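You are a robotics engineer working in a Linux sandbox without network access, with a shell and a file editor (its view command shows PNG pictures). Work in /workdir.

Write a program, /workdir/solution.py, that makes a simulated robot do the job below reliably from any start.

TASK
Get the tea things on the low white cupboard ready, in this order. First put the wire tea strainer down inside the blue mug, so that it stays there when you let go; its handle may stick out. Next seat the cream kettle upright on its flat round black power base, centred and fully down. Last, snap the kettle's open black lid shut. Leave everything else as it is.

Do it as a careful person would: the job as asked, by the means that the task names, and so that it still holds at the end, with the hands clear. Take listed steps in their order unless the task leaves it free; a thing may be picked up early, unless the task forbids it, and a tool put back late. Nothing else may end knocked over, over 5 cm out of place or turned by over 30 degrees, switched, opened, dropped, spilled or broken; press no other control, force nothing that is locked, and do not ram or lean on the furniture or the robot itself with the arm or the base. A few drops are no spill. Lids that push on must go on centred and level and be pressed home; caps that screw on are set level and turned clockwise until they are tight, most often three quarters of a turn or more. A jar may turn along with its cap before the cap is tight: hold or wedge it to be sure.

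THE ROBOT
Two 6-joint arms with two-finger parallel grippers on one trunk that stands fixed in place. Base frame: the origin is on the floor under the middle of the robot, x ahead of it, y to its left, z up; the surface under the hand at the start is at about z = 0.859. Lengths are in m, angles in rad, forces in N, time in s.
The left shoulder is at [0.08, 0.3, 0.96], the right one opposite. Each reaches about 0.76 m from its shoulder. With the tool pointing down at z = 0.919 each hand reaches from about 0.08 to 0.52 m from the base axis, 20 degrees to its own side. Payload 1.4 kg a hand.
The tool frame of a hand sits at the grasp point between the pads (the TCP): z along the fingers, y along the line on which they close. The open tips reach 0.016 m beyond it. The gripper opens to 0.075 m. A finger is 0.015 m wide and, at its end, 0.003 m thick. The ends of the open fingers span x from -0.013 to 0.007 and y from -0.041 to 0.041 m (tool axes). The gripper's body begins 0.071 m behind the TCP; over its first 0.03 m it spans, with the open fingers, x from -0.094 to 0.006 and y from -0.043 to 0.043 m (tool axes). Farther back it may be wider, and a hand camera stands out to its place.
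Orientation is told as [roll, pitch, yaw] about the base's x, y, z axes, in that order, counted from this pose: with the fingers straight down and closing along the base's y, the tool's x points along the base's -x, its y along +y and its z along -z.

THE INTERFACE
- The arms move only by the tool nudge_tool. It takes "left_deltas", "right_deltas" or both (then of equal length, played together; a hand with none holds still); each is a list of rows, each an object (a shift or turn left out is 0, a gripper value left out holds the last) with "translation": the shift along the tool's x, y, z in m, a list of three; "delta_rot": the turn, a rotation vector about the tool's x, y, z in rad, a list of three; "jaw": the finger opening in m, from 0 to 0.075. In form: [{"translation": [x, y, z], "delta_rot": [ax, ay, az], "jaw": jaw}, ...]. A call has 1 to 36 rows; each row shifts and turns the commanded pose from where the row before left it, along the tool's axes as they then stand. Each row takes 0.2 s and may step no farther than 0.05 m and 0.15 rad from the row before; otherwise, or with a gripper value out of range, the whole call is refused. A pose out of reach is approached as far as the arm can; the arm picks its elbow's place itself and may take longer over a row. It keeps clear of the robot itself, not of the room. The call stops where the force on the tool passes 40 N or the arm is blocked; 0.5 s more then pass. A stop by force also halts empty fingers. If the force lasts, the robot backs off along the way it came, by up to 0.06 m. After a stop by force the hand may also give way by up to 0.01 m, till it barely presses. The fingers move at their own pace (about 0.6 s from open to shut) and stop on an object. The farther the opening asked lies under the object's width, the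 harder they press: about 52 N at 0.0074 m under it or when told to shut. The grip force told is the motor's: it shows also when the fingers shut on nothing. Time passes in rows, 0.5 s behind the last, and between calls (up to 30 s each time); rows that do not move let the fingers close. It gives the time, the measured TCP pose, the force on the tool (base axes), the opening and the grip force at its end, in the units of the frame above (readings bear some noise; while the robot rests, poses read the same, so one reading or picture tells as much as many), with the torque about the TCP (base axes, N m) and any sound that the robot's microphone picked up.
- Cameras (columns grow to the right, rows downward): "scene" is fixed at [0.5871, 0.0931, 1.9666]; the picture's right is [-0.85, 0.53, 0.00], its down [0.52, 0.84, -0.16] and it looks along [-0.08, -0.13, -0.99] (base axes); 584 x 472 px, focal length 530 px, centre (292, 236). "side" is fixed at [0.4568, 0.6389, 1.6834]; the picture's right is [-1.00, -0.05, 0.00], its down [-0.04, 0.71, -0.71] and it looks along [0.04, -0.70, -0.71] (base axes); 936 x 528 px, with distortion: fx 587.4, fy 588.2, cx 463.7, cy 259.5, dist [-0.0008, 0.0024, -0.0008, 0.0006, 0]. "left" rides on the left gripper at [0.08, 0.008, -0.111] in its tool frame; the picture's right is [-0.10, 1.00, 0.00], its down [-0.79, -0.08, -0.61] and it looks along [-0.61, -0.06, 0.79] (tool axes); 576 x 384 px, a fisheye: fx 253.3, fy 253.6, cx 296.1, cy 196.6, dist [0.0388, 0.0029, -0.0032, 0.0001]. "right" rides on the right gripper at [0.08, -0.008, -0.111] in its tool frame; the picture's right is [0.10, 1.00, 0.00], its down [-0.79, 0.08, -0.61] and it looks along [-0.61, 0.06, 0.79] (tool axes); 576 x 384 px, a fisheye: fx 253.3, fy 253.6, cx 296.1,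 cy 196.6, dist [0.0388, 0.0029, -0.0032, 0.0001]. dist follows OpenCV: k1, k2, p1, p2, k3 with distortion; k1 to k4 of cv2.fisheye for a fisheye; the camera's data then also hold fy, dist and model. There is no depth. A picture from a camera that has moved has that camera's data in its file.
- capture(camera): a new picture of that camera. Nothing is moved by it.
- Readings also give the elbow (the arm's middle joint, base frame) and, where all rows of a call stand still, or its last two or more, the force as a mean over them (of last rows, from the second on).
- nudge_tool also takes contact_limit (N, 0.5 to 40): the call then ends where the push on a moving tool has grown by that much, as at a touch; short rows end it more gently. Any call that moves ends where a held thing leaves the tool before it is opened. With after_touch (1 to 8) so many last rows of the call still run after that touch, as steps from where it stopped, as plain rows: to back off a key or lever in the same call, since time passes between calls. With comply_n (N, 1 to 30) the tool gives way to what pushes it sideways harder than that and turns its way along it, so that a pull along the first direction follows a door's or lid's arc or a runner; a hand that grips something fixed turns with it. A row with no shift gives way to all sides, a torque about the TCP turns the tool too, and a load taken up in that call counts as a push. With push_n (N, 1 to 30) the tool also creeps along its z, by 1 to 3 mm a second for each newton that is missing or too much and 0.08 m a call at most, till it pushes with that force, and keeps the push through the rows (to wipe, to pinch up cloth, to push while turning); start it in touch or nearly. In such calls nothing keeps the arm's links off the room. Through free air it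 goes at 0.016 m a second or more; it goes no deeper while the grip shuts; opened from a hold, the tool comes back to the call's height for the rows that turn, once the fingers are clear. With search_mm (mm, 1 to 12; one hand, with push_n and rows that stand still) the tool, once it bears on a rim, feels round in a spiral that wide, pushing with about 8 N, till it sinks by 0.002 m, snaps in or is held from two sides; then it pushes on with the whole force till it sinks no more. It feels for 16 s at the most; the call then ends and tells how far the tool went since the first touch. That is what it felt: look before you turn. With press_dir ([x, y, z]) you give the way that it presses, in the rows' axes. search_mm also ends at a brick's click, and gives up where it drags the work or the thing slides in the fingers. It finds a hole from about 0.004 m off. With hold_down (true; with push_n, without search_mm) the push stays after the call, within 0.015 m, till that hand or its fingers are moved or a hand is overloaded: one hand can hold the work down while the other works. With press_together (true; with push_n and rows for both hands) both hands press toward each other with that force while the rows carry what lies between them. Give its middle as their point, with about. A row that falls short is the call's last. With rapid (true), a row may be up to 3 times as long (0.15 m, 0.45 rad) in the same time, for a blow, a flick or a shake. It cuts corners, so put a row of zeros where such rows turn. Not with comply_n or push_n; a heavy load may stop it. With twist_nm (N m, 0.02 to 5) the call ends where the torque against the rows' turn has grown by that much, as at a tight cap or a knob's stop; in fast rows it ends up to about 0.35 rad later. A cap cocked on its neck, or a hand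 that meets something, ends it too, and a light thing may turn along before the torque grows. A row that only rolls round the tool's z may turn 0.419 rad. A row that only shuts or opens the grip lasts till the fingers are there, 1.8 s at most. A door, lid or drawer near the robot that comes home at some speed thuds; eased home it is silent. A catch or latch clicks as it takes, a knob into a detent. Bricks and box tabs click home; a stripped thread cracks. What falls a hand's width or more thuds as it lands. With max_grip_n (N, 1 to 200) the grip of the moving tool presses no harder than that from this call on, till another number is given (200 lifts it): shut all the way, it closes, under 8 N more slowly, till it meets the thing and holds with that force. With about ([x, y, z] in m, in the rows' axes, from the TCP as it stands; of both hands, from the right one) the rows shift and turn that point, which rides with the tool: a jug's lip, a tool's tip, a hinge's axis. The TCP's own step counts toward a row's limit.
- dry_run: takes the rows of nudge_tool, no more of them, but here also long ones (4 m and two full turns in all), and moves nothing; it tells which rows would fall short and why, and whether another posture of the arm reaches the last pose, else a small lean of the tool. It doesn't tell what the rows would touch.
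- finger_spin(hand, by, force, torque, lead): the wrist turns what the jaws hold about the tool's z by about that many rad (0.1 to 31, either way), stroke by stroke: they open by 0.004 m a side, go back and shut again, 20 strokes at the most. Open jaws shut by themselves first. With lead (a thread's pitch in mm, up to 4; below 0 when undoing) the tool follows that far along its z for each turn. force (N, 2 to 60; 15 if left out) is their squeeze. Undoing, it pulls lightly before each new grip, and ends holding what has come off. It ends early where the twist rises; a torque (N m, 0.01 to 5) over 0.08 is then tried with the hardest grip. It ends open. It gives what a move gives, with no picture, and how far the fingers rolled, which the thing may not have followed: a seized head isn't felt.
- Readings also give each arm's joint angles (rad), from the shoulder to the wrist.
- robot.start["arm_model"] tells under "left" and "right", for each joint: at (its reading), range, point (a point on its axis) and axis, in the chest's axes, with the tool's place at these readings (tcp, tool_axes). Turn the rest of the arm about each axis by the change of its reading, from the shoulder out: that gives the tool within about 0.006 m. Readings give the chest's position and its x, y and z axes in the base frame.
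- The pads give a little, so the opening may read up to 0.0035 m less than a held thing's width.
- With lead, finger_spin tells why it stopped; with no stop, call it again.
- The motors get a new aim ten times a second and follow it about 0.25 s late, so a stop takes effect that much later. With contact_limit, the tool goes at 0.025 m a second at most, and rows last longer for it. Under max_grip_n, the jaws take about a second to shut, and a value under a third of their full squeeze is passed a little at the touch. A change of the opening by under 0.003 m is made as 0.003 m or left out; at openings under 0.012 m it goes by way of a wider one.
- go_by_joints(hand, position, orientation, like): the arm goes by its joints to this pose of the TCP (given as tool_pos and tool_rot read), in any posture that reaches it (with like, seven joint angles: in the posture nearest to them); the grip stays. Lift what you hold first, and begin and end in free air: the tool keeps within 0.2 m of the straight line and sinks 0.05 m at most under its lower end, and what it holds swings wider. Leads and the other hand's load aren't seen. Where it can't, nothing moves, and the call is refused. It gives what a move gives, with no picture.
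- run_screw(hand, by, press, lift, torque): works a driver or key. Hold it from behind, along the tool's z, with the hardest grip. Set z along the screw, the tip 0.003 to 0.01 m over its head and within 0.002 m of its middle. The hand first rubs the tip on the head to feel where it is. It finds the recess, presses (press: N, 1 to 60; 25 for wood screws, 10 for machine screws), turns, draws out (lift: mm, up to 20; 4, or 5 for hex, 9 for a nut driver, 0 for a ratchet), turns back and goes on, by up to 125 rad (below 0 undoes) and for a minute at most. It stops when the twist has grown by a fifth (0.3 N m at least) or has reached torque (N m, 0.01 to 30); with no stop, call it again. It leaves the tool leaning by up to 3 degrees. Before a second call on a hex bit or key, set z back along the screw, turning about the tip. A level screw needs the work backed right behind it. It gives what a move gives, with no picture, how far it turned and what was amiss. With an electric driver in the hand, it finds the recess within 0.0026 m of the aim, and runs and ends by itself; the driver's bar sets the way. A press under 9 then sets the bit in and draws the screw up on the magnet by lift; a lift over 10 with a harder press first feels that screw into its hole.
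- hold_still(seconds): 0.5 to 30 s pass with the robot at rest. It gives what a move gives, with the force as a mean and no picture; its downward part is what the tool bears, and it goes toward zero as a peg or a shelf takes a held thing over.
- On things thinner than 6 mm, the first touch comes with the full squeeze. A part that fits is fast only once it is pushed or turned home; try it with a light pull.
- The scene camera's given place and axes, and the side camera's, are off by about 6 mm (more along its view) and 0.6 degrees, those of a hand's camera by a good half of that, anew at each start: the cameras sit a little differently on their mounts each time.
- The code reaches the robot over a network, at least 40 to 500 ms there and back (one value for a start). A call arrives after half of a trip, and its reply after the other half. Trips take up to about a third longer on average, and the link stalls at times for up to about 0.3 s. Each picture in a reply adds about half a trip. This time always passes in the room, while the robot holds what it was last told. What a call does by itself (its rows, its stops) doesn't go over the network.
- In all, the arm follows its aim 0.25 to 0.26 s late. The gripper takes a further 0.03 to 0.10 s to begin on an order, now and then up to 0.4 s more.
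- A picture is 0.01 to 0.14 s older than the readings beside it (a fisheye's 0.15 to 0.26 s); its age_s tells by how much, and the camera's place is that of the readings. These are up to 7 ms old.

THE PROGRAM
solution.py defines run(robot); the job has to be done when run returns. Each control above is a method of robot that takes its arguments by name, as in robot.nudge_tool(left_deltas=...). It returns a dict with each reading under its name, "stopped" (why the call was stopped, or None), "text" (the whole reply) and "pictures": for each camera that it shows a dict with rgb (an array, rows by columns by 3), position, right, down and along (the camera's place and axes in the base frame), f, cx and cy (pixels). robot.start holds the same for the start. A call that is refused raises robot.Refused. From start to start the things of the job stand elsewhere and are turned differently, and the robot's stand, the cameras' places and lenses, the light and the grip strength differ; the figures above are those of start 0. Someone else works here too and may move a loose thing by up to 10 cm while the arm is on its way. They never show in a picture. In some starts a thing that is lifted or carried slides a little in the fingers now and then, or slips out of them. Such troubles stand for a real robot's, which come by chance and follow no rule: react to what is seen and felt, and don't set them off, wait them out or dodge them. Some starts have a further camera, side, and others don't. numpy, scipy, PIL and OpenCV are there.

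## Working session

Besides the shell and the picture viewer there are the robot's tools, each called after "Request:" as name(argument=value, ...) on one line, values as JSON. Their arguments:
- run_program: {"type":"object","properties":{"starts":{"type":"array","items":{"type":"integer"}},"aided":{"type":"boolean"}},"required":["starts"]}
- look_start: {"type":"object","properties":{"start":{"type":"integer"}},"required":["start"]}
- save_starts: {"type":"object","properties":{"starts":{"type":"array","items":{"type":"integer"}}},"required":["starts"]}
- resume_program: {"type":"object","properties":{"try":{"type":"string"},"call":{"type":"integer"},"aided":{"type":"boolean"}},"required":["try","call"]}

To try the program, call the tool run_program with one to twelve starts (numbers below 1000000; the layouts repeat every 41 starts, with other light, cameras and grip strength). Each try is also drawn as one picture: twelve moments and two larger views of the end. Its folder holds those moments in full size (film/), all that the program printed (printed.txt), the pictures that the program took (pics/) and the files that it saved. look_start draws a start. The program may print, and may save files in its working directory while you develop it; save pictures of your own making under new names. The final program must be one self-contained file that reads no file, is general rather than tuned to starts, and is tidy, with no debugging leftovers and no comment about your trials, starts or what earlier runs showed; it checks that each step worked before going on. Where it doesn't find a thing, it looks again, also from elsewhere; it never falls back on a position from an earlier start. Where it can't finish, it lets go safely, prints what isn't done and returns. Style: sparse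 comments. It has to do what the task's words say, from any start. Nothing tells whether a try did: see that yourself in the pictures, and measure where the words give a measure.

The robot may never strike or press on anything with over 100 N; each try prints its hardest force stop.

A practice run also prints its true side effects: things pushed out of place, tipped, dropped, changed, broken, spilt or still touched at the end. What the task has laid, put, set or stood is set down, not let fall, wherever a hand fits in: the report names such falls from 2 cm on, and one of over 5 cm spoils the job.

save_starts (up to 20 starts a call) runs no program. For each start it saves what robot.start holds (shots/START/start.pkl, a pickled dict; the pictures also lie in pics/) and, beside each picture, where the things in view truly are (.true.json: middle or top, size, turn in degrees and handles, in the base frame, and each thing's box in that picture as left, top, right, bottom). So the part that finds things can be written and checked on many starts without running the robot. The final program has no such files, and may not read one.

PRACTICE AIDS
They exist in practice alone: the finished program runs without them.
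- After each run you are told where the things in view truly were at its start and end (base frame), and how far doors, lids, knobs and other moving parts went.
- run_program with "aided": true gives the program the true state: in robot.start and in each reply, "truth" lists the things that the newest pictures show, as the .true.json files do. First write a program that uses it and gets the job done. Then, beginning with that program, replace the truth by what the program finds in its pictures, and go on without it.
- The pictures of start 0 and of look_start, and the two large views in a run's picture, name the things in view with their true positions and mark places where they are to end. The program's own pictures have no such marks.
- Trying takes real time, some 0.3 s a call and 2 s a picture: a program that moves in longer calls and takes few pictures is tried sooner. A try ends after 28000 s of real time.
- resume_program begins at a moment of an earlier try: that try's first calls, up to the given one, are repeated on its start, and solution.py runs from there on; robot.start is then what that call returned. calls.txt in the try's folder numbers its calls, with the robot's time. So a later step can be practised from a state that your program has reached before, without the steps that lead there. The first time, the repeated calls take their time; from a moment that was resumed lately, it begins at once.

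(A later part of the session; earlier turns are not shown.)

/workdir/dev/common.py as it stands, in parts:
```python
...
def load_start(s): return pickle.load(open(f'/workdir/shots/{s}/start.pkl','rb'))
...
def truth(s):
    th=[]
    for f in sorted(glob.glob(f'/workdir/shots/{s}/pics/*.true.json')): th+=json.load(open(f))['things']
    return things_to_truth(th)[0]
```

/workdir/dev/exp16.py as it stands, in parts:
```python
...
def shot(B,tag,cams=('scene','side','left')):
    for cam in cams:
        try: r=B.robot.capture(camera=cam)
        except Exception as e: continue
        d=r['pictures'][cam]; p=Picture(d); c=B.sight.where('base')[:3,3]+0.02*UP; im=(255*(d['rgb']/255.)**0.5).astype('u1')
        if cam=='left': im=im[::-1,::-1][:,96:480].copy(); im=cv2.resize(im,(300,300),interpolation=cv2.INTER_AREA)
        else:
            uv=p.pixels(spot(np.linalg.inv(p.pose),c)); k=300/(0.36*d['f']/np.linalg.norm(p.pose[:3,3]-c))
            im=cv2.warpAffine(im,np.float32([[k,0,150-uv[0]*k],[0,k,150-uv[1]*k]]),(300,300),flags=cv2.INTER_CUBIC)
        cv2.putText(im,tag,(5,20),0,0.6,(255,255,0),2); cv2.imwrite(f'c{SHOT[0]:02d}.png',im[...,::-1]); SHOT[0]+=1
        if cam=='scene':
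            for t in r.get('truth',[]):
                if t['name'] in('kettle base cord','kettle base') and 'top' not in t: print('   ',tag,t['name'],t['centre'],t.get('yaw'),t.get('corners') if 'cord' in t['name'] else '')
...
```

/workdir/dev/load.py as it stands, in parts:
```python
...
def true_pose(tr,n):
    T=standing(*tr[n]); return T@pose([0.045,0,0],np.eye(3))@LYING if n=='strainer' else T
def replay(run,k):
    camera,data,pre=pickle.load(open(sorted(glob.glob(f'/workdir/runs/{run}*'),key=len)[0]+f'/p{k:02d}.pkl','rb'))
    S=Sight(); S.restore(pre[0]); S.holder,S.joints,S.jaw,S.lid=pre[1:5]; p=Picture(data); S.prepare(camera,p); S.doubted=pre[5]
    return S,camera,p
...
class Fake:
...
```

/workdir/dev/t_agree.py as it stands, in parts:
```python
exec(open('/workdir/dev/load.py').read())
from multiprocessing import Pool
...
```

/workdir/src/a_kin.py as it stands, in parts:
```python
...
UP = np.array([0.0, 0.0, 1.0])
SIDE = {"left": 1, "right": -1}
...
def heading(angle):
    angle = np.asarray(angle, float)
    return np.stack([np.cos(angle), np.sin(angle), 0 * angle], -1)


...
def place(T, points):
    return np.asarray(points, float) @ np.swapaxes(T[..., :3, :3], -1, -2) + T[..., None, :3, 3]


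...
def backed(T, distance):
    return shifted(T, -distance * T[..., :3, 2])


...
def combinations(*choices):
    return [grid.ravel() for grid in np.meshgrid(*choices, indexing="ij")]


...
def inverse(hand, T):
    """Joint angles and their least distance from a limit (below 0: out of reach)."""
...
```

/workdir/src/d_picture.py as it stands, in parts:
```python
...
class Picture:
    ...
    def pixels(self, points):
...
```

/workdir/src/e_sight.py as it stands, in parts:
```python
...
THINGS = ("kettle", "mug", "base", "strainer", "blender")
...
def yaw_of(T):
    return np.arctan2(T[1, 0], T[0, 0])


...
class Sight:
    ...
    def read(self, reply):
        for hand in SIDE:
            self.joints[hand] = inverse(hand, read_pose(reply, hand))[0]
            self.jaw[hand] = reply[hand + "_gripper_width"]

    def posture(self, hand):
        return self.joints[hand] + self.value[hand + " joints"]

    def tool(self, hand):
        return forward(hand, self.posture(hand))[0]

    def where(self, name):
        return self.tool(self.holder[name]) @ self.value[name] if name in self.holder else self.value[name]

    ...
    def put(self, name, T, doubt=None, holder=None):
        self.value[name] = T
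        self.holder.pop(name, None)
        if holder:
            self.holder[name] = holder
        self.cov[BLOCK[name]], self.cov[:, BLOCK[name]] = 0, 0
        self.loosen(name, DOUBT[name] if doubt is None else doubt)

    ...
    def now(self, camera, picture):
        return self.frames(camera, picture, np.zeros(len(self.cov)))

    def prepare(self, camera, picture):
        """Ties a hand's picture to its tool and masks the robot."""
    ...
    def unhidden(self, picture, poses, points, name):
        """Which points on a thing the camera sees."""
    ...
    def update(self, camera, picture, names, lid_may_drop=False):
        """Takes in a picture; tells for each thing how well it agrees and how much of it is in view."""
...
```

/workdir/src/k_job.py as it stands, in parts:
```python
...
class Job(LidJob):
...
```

View /tmp/m1.png

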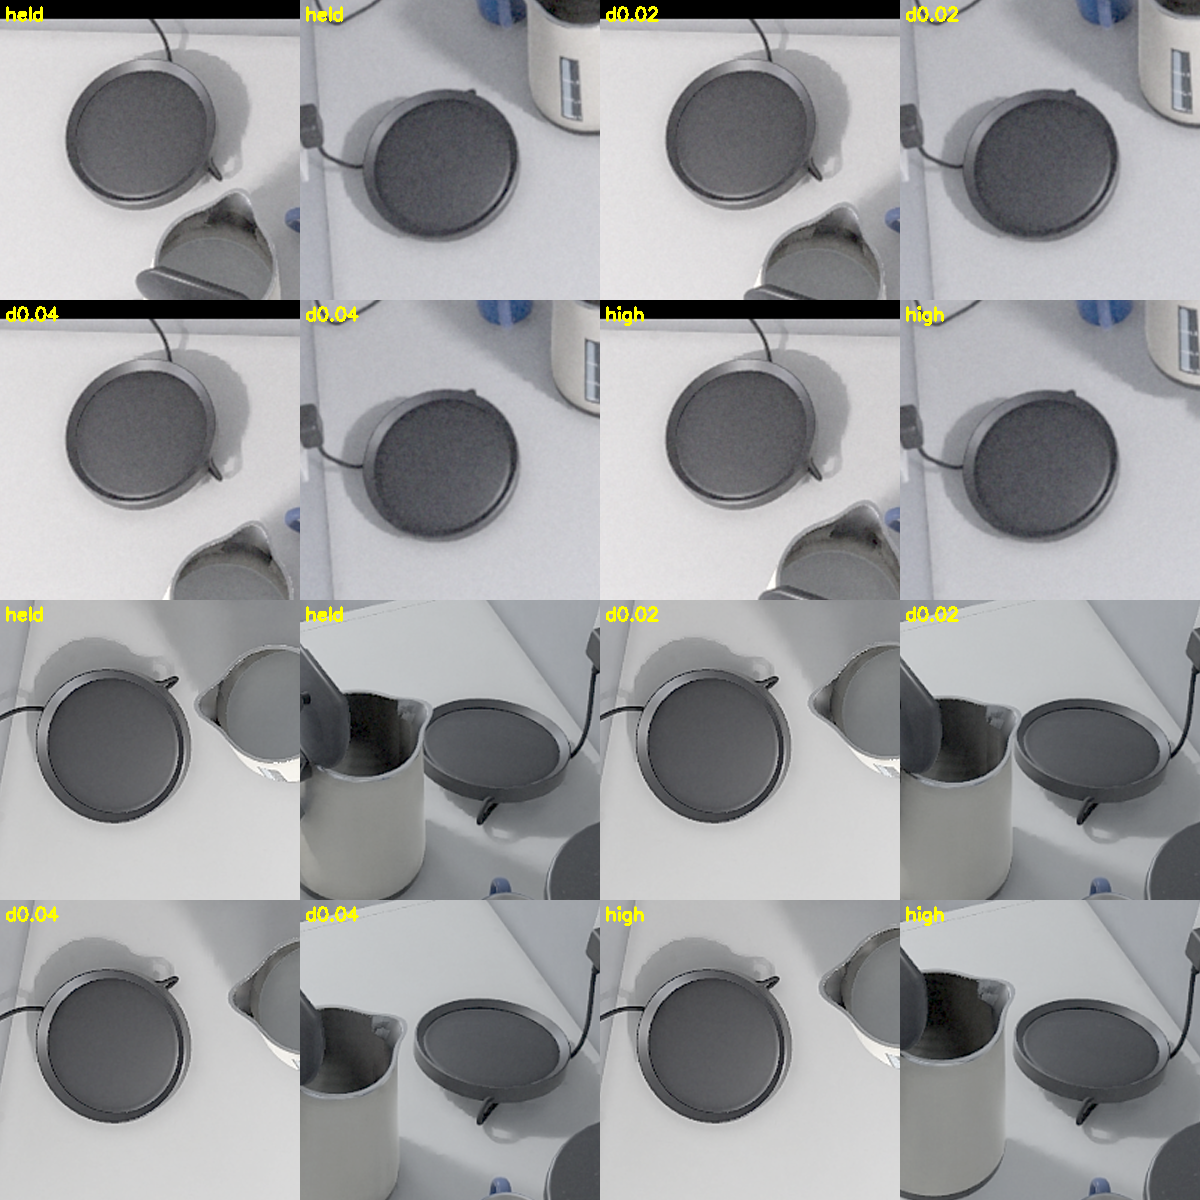

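```bash
cd /workdir && grep -v '^ *\.$' runs/038_start24/printed.txt | head -12 | cut -c1-160; head -30 runs/038_start24/calls.txt | cut -c1-150; ls runs/038_start24/film
```

```text
2 t0 s get_ready  DOUBT strainer
3 t16 s get_ready  DOUBT strainer
   TRUE start  K[ 0.501 -0.077  0.958] tilt 0
5 t27 l take_handle ba100/5
6 t34 l take_handle ba100/5
   level -1.9 [0.1 2.9] 1.9 [-0.4  1.4]
7 t43 l take_handle ba89/5
   TRUE held  K[ 0.501 -0.079  0.958] tilt 0 B[0.697, 0.009, 0.889] 159.0 13
    held kettle base [0.697, 0.009, 0.889] 159.0 
    held kettle base cord [0.745, -0.034, 0.895] None [[0.813, -0.009, 0.915], [0.817, 0.012, 0.983], [0.647, -0.084, 0.89], [0.647, -0.085, 0.883]]
   TRUE w3.5  K[ 0.501 -0.079  0.958] tilt 0 B[0.697, 0.009, 0.889] 159.0 13
   TRUE w7.0  K[ 0.501 -0.079  0.958] tilt 0 B[0.697, 0.009, 0.889] 159.0 13
1 0.3 s capture
2 9.9 s nudge_tool
3 12.3 s nudge_tool
4 13.8 s nudge_tool
5 16.1 s nudge_tool
6 16.5 s capture
7 20.8 s capture
8 21.4 s capture
9 26.0 s nudge_tool
10 27.4 s hold_still
11 27.9 s capture
12 30.6 s nudge_tool
13 31.9 s nudge_tool
14 33.0 s nudge_tool
15 34.4 s hold_still
16 34.9 s capture
17 38.1 s nudge_tool
18 39.3 s nudge_tool
19 40.5 s nudge_tool
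20 41.9 s nudge_tool
21 43.3 s hold_still
22 43.8 s capture
23 45.3 s capture
24 46.0 s capture
25 46.6 s capture
26 47.3 s capture
27 48.8 s go_by_joints
28 49.2 s capture
29 49.8 s capture
30 51.1 s go_by_joints
00_0s.png
01_16s.png
02_21s.png
03_38s.png
04_45s.png
05_52s.png
06_57s.png
07_63s.png
08_66s.png
09_81s.png
10_88s.png
11_96s.png
```

View /workdir/runs/038_start24/film.png

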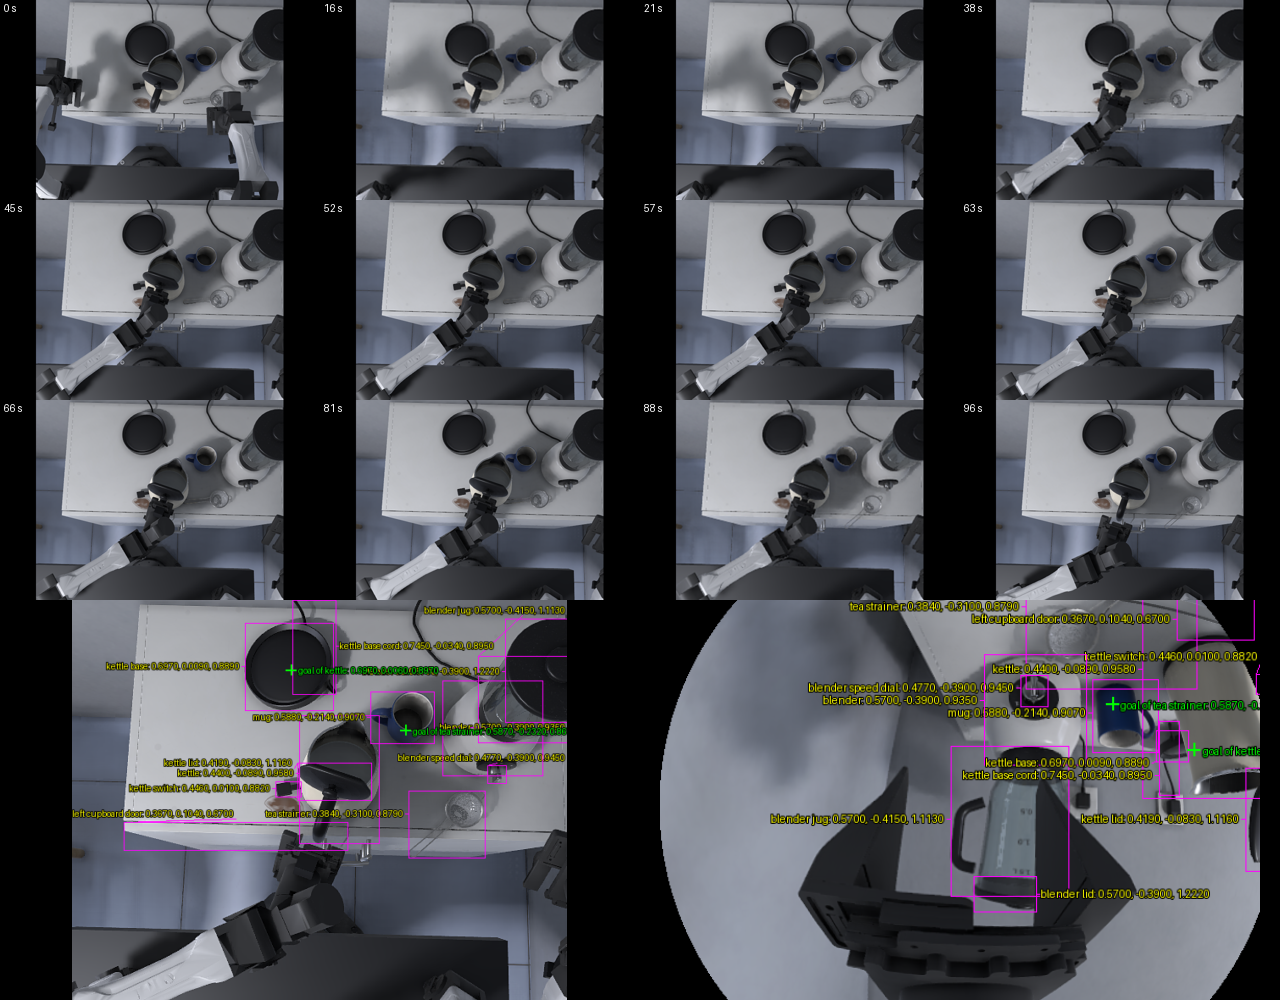

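```bash
cd /workdir && export OMP_NUM_THREADS=1; grep -n -A1 -B2 '!!' runs/038_start24/printed.txt | cut -c1-170; cat > /tmp/a.py <<'E'
exec(open('/workdir/dev/load.py').read())
from multiprocessing import Pool
def score(S,p):
    poses=S.now('scene',p); B=poses['base']; out=[]
    ang,off,al,bend=combinations(np.arange(0,np.pi,0.06),np.arange(-0.045,0.046,0.0015),[-0.02,0,0.02],[-6,0,6])
    s=np.linspace(-0.035,0.035,24)
    u,v=heading(ang)[:,None],heading(ang+np.pi/2)[:,None]
    P=u*(al[:,None]+s)[...,None]+v*(off[:,None]+bend[:,None]*s**2/2)[...,None]+UP*0.025
    ok=(np.hypot(P[...,0],P[...,1]).max(1)<0.068); P,v=P[ok],v[ok]
    M=np.linalg.inv(poses['camera'])@B
    def smp(k): return cv2.remap(p.light,p.pixels(place(M,(P+k*v).reshape(-1,3))).reshape(len(P),-1,2).astype('f4'),None,cv2.INTER_LINEAR)
    vis=S.unhidden(p,poses,place(B,P[:,::6].reshape(-1,3)),'base').reshape(len(P),-1).all(1)
    a,b,c=smp(0.005),smp(-0.005),smp(0)
    r=(a+b-2*c)[vis]
    if not len(r): return 0,0,0
    t=np.abs(r.mean(1))/(r.std(1)+0.01)
    return np.abs(r.mean(1)).max(),t.max(),np.abs(np.median(r,1)).max()/np.median(np.abs(r))
def one(s):
    B=Job(Fake(load_start(s))); S=B.sight; p=Picture(load_start(s)['pictures']['scene']); S.prepare('scene',p); tr=truth(s)
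    for n in tr: S.put(n,true_pose(tr,n))
    S.update('scene',p,THINGS)
    return s,score(S,p)
for s,r in sorted(Pool(2).map(one,range(40),1),key=lambda o:-o[1][1])[:12]: print(s,np.round(r,3))
E
python /tmp/a.py
```

```text
26-    high kettle base [0.697, 0.009, 0.889] 159.0 
27-    high kettle base cord [0.745, -0.034, 0.895] None [[0.813, -0.009, 0.915], [0.817, 0.012, 0.983], [0.647, -0.084, 0.89], [0.647, -0.085, 0.883]]
28:  !! stopped (left hand): the force on the tool passed its limit at 60 N (the readings are from after the stop); th
29-10 t94 l set_kettle_dow  DOUBT strainer
38 [ 0.536  7.496 14.183]
32 [ 0.607  5.331 12.856]
5 [ 0.501  3.911 13.854]
23 [ 0.475  2.821 17.887]
37 [ 0.588  1.601 25.735]
31 [0.285 1.599 9.911]
6 [ 0.135  1.579 13.802]
22 [0.072 1.577 2.633]
26 [0.342 1.541 8.   ]
18 [0.093 1.513 2.424]
25 [0.074 1.45  2.342]
1 [0.105 1.435 1.974]
```

```bash
cd /workdir && export OMP_NUM_THREADS=1; grep -v '^ *\.$' runs/034_start18/printed.txt | head -24 | cut -c1-130; cat > /tmp/a.py <<'E'
exec(open('/workdir/dev/load.py').read())
for k in range(7,14):
    S,c,p=replay('034_start18',k)
    if c in SIDE:
        T=S.tool(c); print(k,c,S.posture(c).round(2),S.value[c+' joints'].round(2),'back',inverse(c,backed(T,0.05))[0].round(2),round(yaw_of(S.where('kettle'))*57.3), S.where('kettle')[:3,3].round(3))
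E
python /tmp/a.py
```

```text
5 t23 l take_handle ba100/5
6 t28 l take_handle ba100/4
   level -0.3 [-0.4  0.5] -0.0 [-0.   0.1]
7 t36 l take_handle ba100/4
8 t42 l turn_kettle ke93/4 j22.7 in[  87 -125   27] z1 W0.0
9 t49 l turn_kettle ke90/4 ba83/3 j22.7 in[  90 -123   25] z3 W0.0
10 t55 l turn_kettle ke86/4 j22.7 in[  90 -124   22] z-2 W0.0
Trying again: the left hand can't go straight to [0.362 0.089 0.974].
11 t67 l take_handle 
12 t71 l take_handle 
   level 0.1 [-0.1  0.1] 0.0 [-0.  0.]
13 t78 l take_handle 
14 t83 l lift_kettle ke91/5 j19.9 in[ 58   4 138] z6 W9.0
15 t86 l lift_kettle ke92/5 j19.9 in[ 58   4 138] z23 W10.0
16 t90 l carry ke91/5 ba99/5 j19.9 in[ 58   4 138] z43 W9.6
17 t93 l carry ke90/5 ba99/6 j19.9 in[ 59   4 137] z43 W9.5
19 t98 l carry ke93/5 j19.9 in[ 58   5 137] z39 W10.0
21 t102 l carry ke91/5 ba98/4 j19.9 in[ 58   4 137] z47 W9.6
23 t107 l carry ke86/5 ba100/2 j19.9 in[ 58   5 137] z44 W9.9
25 t112 l carry ke83/5 j19.9 in[ 58   5 137] z46 W9.7
27 t117 l carry ke86/5 ba17/1 j19.9 in[ 58   5 137] z46 W9.8
29 t121 l carry ke94/5 ba100/2 j19.9 in[ 58   5 137] z45 W9.8 seat 1.9 28.5 0.7
31 t126 l lower_on_base ke96/5 ba100/1 j19.9 in[ 60   5 136] z30 W10.0 seat 0.9 13.1 0.1
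32 t126 s lower_on_base ke85/6 ba86/5 j19.9 in[ 60   4 136] z29 W10.0 seat 2.2 12.2 0.4
7 left [-0.21  1.05  0.66  0.71 -1.02  0.79] [-0.    0.02  0.    0.01  0.03 -0.01] back [-0.13  0.99  0.67  0.87 -1.07  0.92] 10 [0.5   0.034 0.86 ]
8 left [-0.26  0.32  1.99 -0.33 -0.33  0.19] [-0.    0.02  0.01  0.01  0.03 -0.01] back [-0.22  0.14  2.13 -0.29 -0.37  0.21] 53 [0.486 0.024 0.86 ]
9 left [-0.6   0.08  2.25 -0.25  0.74 -0.3 ] [-0.    0.04 -0.03  0.04  0.02 -0.01] back [-0.72 -0.07  2.3  -0.09  0.84 -0.38] 96 [0.48  0.029 0.863]
10 left [-0.87  0.53  1.54  1.4   1.21 -1.83] [-0.01  0.04 -0.03  0.03  0.01 -0.01] back [-1.    0.62  1.35  1.76  1.16 -2.12] 130 [0.473 0.033 0.857]
11 left [-0.2  -0.39  2.12  0.55 -0.55  0.42] [-0.01  0.04 -0.03  0.04  0.02 -0.01] back [-0.07 -0.48  2.04  0.78 -0.65  0.53] 129 [0.471 0.034 0.859]
12 left [-0.26 -0.28  2.13  0.38 -0.51  0.36] [-0.    0.02 -0.01  0.04  0.03 -0.  ] back [-0.16 -0.39  2.09  0.58 -0.59  0.44] 130 [0.478 0.03  0.861]
13 left [-0.39 -0.03  2.11  0.13 -0.41  0.27] [-0.    0.02 -0.01  0.04  0.03 -0.  ] back [-0.32 -0.19  2.14  0.28 -0.47  0.32] 130 [0.478 0.029 0.861]
```

```bash
cd /workdir; ls; wc -l src/*.py; cat src/a_kin.py src/b_world.py
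```

```text
__pycache__
dev
keep
pics
runs
shots
solution.py
src
start0
  146 src/a_kin.py
  133 src/b_world.py
  163 src/c_shapes.py
  143 src/d_picture.py
  393 src/e_sight.py
  145 src/f_body.py
  111 src/g_look.py
  233 src/h_strainer.py
  283 src/i_kettle.py
   88 src/j_lid.py
   34 src/k_job.py
   11 src/z_run.py
 1883 total
import cv2
import numpy as np
from scipy.spatial.transform import Rotation

TABLE = 0.86
UP = np.array([0.0, 0.0, 1.0])
SIDE = {"left": 1, "right": -1}

# ---------------------------------------------------------------- geometry


def unit(v):
    v = np.asarray(v, float)
    return v / np.maximum(np.linalg.norm(v, axis=-1, keepdims=True), 1e-9)


def turn(vector):
    return Rotation.from_rotvec(vector).as_matrix()


def turn_of(matrix):
    return Rotation.from_matrix(matrix).as_rotvec()


def heading(angle):
    angle = np.asarray(angle, float)
    return np.stack([np.cos(angle), np.sin(angle), 0 * angle], -1)


def wrap(angle):
    return (angle + np.pi) % (2 * np.pi) - np.pi


def pose(position, axes):
    position, axes = np.asarray(position, float), np.asarray(axes, float)
    T = np.zeros(np.broadcast_shapes(position.shape[:-1], axes.shape[:-2]) + (4, 4))
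    T[..., :3, :3], T[..., :3, 3], T[..., 3, 3] = axes, position, 1
    return T


def place(T, points):
    return np.asarray(points, float) @ np.swapaxes(T[..., :3, :3], -1, -2) + T[..., None, :3, 3]


def spot(T, point):
    return T[..., :3, :3] @ np.asarray(point, float) + T[..., :3, 3]


def shifted(T, vector):
    return pose(T[..., :3, 3] + vector, T[..., :3, :3])


def backed(T, distance):
    return shifted(T, -distance * T[..., :3, 2])


def standing(x, y, yaw=0.0):
    return pose([x, y, TABLE], turn(UP * yaw))


def combinations(*choices):
    return [grid.ravel() for grid in np.meshgrid(*choices, indexing="ij")]


def tool_axes(yaw, dip, roll=0.0):
    """Fingers point along the heading yaw, dip below level; with no roll the camera hangs below."""
    yaw, dip, roll = np.broadcast_arrays(yaw, dip, roll)
    c, s = np.cos(dip)[..., None], np.sin(dip)[..., None]
    z = heading(yaw) * c - UP * s
    x = -heading(yaw) * s - UP * c
    x = x * np.cos(roll)[..., None] + np.cross(z, x) * np.sin(roll)[..., None]
    return np.stack([x, np.cross(z, x), z], -1)


def between(A, B, step=0.03, angle=0.1):
    """Poses on the straight way from A (left out) to B."""
    w, d = turn_of(A[:3, :3].T @ B[:3, :3]), B[:3, 3] - A[:3, 3]
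    n = max(1, int(np.ceil(max(np.linalg.norm(d) / step, np.linalg.norm(w) / angle))))
    k = np.arange(1, n + 1)[:, None] / n
    return pose(A[:3, 3] + k * d, A[:3, :3] @ turn(k * w))


# ---------------------------------------------------------------- arm kinematics

UPPER, FORE, WRIST, ELBOW_KINK = 0.264, 0.2523, 0.074, 0.24
WRIST_IN_TOOL = np.array([-0.044, 0.0, -0.1663])
FINGERS_DOWN = np.diag([-1.0, 1.0, -1.0])
Q_LOW = np.array([-2.0, -1.53, 0.40, -1.535, -1.535, -2.059])
Q_HIGH = np.array([2.0, 2.05, 3.05, 1.535, 1.535, 2.059])


def arm_root(hand):
    return np.array([0.06, 0.3 * SIDE[hand], 0.96])


def forward(hand, q):
    """Tool pose, and shoulder, elbow, wrist pitch joint, wrist centre and wrist motor direction."""
    q = np.moveaxis(np.asarray(q, float), -1, 0)
    out, across = heading(q[0]), heading(q[0] + np.pi / 2)

    def ray(a):
        return out * np.sin(a)[..., None] + UP * np.cos(a)[..., None]

    pitch = q[1] + q[2] + q[3]
    shoulder = arm_root(hand) + 0.02 * out
    elbow = shoulder + UPPER * ray(q[1])
    knuckle = elbow + FORE * ray(q[1] + q[2] - ELBOW_KINK)
    wrist = knuckle + WRIST * ray(pitch)
    z = ray(pitch) * np.cos(q[4])[..., None] + across * np.sin(q[4])[..., None]
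    x0 = ray(pitch + np.pi / 2)
    x = x0 * np.cos(q[5])[..., None] + np.cross(z, x0) * np.sin(q[5])[..., None]
    axes = np.stack([x, np.cross(z, x), z], -1)
    return pose(wrist - axes @ WRIST_IN_TOOL, axes), (shoulder, elbow, knuckle, wrist, -x0)


def inverse(hand, T):
    """Joint angles and their least distance from a limit (below 0: out of reach)."""
    x, z = T[..., :3, 0], T[..., :3, 2]
    w = spot(T, WRIST_IN_TOOL) - arm_root(hand)
    yaw = np.arctan2(w[..., 1], w[..., 0])
    out = heading(yaw)
    pitch = np.arctan2((z * out).sum(-1), z[..., 2]) % (2 * np.pi)
    swing = np.arcsin(np.clip((z * heading(yaw + np.pi / 2)).sum(-1), -1, 1))
    x0 = out * np.cos(pitch)[..., None] - UP * np.sin(pitch)[..., None]
    roll = np.arctan2((np.cross(x0, x) * z).sum(-1), (x0 * x).sum(-1))
    r = np.hypot(w[..., 0], w[..., 1]) - 0.02 - WRIST * np.sin(pitch)
    h = w[..., 2] - WRIST * np.cos(pitch)
    bend = np.arccos(np.clip((r * r + h * h - UPPER**2 - FORE**2) / (2 * UPPER * FORE), -1, 1))
    lift = np.arctan2(r, h) - np.arctan2(FORE * np.sin(bend), UPPER + FORE * np.cos(bend))
    q = np.stack([yaw, lift, bend + ELBOW_KINK, pitch - lift - bend - ELBOW_KINK, swing, roll], -1)
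    return q, np.minimum(q - Q_LOW, Q_HIGH - q).min(-1)


def read_pose(reply, hand):
    axes = Rotation.from_euler("xyz", reply[hand + "_tool_rot"]).as_matrix() @ FINGERS_DOWN
    return pose(reply[hand + "_tool_pos"], axes)


def rows_along(start, path):
    rows = []
    for A, B in zip([start, *path[:-1]], path):
        step = np.linalg.inv(A) @ B
        rows.append({"translation": step[:3, 3].tolist(), "delta_rot": turn_of(step[:3, :3]).tolist()})
    return rows


# ---------------------------------------------------------------- keeping clear


def _hand_balls():
    balls = [(0.0, 0.0, -0.12, 0.010), (0.03, 0.0, -0.12, 0.010), (0.055, 0.0, -0.12, 0.010), (0.087, 0.0, -0.12, 0.022)]
    balls += [(x, y, -0.086, 0.019) for x in (-0.078, -0.044, -0.01) for y in (-0.028, 0.0, 0.028)]
    balls += [(-0.044, 0.0, z, 0.033) for z in (-0.115, -0.14, -0.166)]
    return np.array(balls)


HAND_BALLS = _hand_balls()
FINGER_BALLS = np.array([(-0.002, 0.002, 0.011, 0.005), (-0.004, 0.003, -0.002, 0.008), (-0.008, 0.006, -0.018, 0.011),
                         (-0.005, 0.009, -0.036, 0.012), (-0.022, 0.006, -0.036, 0.011), (-0.008, 0.012, -0.056, 0.015),
                         (-0.036, 0.01, -0.056, 0.013), (-0.06, 0.006, -0.061, 0.010), (-0.083, 0.006, -0.064, 0.010)])


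def robot_balls(hand, q, jaw, load=None):
    """Centres and radii of balls round the arm, then the fingers, then what is carried."""
    T, (shoulder, elbow, knuckle, wrist, motor) = forward(hand, q)
    arm = [(shoulder + (elbow - shoulder) * k, 0.04) for k in (0.5, 0.75, 1)]
    arm += [(elbow + (knuckle - elbow) * k, 0.045) for k in (0.17, 0.34, 0.5, 0.67, 0.84, 1)]
    arm += [((knuckle + wrist) / 2, 0.038), (wrist + 0.04 * motor, 0.037), (wrist + 0.07 * motor, 0.038)]
    finger = FINGER_BALLS + [0, jaw / 2, 0, 0]
    tool = np.vstack([HAND_BALLS, finger, finger * [1, -1, 1, 1]] + ([] if load is None else [load]))
    centres = np.concatenate([np.stack([c for c, _ in arm], -2), place(T, tool[:, :3])], -2)
    return centres, np.r_[[r for _, r in arm], tool[:, 3]]


FIRST_FINGER_BALL = 12 + len(HAND_BALLS)


def from_can(p, radius, low, high, at=(0.0, 0.0)):
    side = np.hypot(p[..., 0] - at[0], p[..., 1] - at[1]) - radius
    over = np.maximum(p[..., 2] - high, low - p[..., 2])
    return np.hypot(np.maximum(side, 0), np.maximum(over, 0)) + np.minimum(np.maximum(side, over), 0)


def from_bar(p, a, b, radius):
    a, d = np.asarray(a, float), np.subtract(b, a)
    k = np.clip((p - a) @ d / (d @ d), 0, 1)
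    return np.linalg.norm(p - a - k[..., None] * d, axis=-1) - radius


def from_part(name, p):
    """Distance of points, given in a thing's own frame, from one of its parts."""
    if name == "kettle":
        body = from_can(p, np.interp(p[..., 2], [0.05, 0.2], [0.079, 0.064]), 0, 0.2)
        spout = from_bar(p, (-0.05, 0, 0.17), (-0.07, 0, 0.19), 0.012)
        switch = from_bar(p, (0.035, -0.06, 0.024), (0.058, -0.1, 0.024), 0.016)
        return np.min([body, spout, switch], 0)
    if name == "kettle handle":
        corners = [(0.06, 0, 0.176), (0.122, 0, 0.172), (0.126, 0, 0.05), (0.07, 0, 0.04)]
        return np.min([from_bar(p, a, b, 0.013) for a, b in zip(corners, corners[1:])], 0)
    if name == "kettle lid":
        disc = from_can(p[..., [1, 2, 0]], 0.064, 0.043, 0.07, (0.0, 0.26))
        return np.minimum(disc, from_bar(p, (0.06, 0, 0.263), (0.08, 0, 0.265), 0.013))
    if name == "mug":
        return np.minimum(from_can(p, 0.04, 0, 0.095), from_bar(p, (0.062, 0, 0.035), (0.062, 0, 0.065), 0.016))
    if name == "base":
        return from_can(p, 0.09, 0, 0.026)
    if name == "strainer":
        return np.minimum(from_can(p, 0.038, -0.033, 0.002), from_bar(p, (0.04, 0, 0), (-0.134, 0, 0), 0.008))
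    if name == "blender":
        body = np.minimum(from_can(p, 0.086, 0, 0.14), from_can(p, 0.075, 0, 0.385))
        dial = from_bar(p, (-0.07, 0, 0.085), (-0.082, 0, 0.085), 0.026)
        return np.minimum(np.minimum(body, dial), from_bar(p, (0, -0.105, 0.23), (0, -0.105, 0.33), 0.02))
    raise KeyError(name)


class Room:
    """What the arms have to keep clear of; the poses of things are in the base frame."""

    def __init__(self):
        self.things = {}
        self.front, self.wall = 0.3, 0.9
        self.lid_open = True
        self.bars = []

    def distance(self, p, skip=()):
        gaps = [self.wall - p[..., 0], from_can(p, 0.04, 0, 2.0),
                np.hypot(np.maximum(p[..., 0] - 0.17, 0), np.maximum(p[..., 2] - 0.9, 0))]
        if "table" not in skip:
            gaps.append(p[..., 2] - TABLE)
        for name in ("kettle", "kettle handle", "kettle lid", "mug", "base", "strainer", "blender"):
            T = self.things.get(name.split()[0])
            if T is not None and name not in skip and (self.lid_open or name != "kettle lid"):
                gaps.append(from_part(name, (p - T[:3, 3]) @ T[:3, :3]))
        gaps += [from_bar(p, *bar) for bar in self.bars]
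        return np.min(gaps, 0)

    def clearance(self, hand, q, jaw, load=None, touch=(), skip=()):
        """Least gap round the arm; fingers and load may meet the parts in touch, everything those in skip."""
        centres, radii = robot_balls(hand, q, jaw, load)
        n = FIRST_FINGER_BALL
        arm = self.distance(centres[..., :n, :], skip) - radii[:n]
        tips = self.distance(centres[..., n:, :], (*skip, *touch)) - radii[n:]
        gap = np.minimum(arm.min(-1), tips.min(-1))
        # A load is kept over the cupboard.
        return gap if load is None else np.minimum(gap, centres[..., -len(load), 0] - self.front)


def joint_line(a, b, step=0.04):
    n = max(1, int(np.ceil(np.abs(b - a).max() / step)))
    return a + (b - a) * np.arange(1, n + 1)[:, None] / n


def find_way(gap, start, goal, rng, want=0.03):
    """Joint path with the best blend of shortness and room; gap(q) tells the room at each posture."""
    ends = gap(np.stack([start, goal]))

    def rate(stops):
        path = np.vstack([joint_line(a, b) for a, b in zip([start, *stops], [*stops, goal])])
        away = np.stack([np.abs(path - start).max(1), np.abs(path - goal).max(1)], 1)
        need = np.minimum(want, (np.minimum(ends, want) - 0.003 + 0.05 * away).min(1))
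        short = np.maximum(need - gap(path), 0).max()
        return 0.04 * len(path) + 400 * short, short, path

    best, stops = rate([]), []
    for attempt in range(700):
        if best[1] == 0 and (not stops or attempt > 120):
            break
        if stops and attempt % 3:
            trial = [s + rng.normal(0, rng.choice([0.05, 0.2]), 6) for s in stops]
        else:
            shares = np.sort(rng.uniform(0.1, 0.9, rng.integers(1, 3)))
            trial = [start + k * (goal - start) + rng.normal(0, 0.4, 6) for k in shares]
        trial = [np.clip(s, Q_LOW + 0.08, Q_HIGH - 0.08) for s in trial]
        rated = rate(trial)
        if rated[0] < best[0]:
            best, stops = rated, trial
    return best[2] if best[1] < 0.4 * want else None
```

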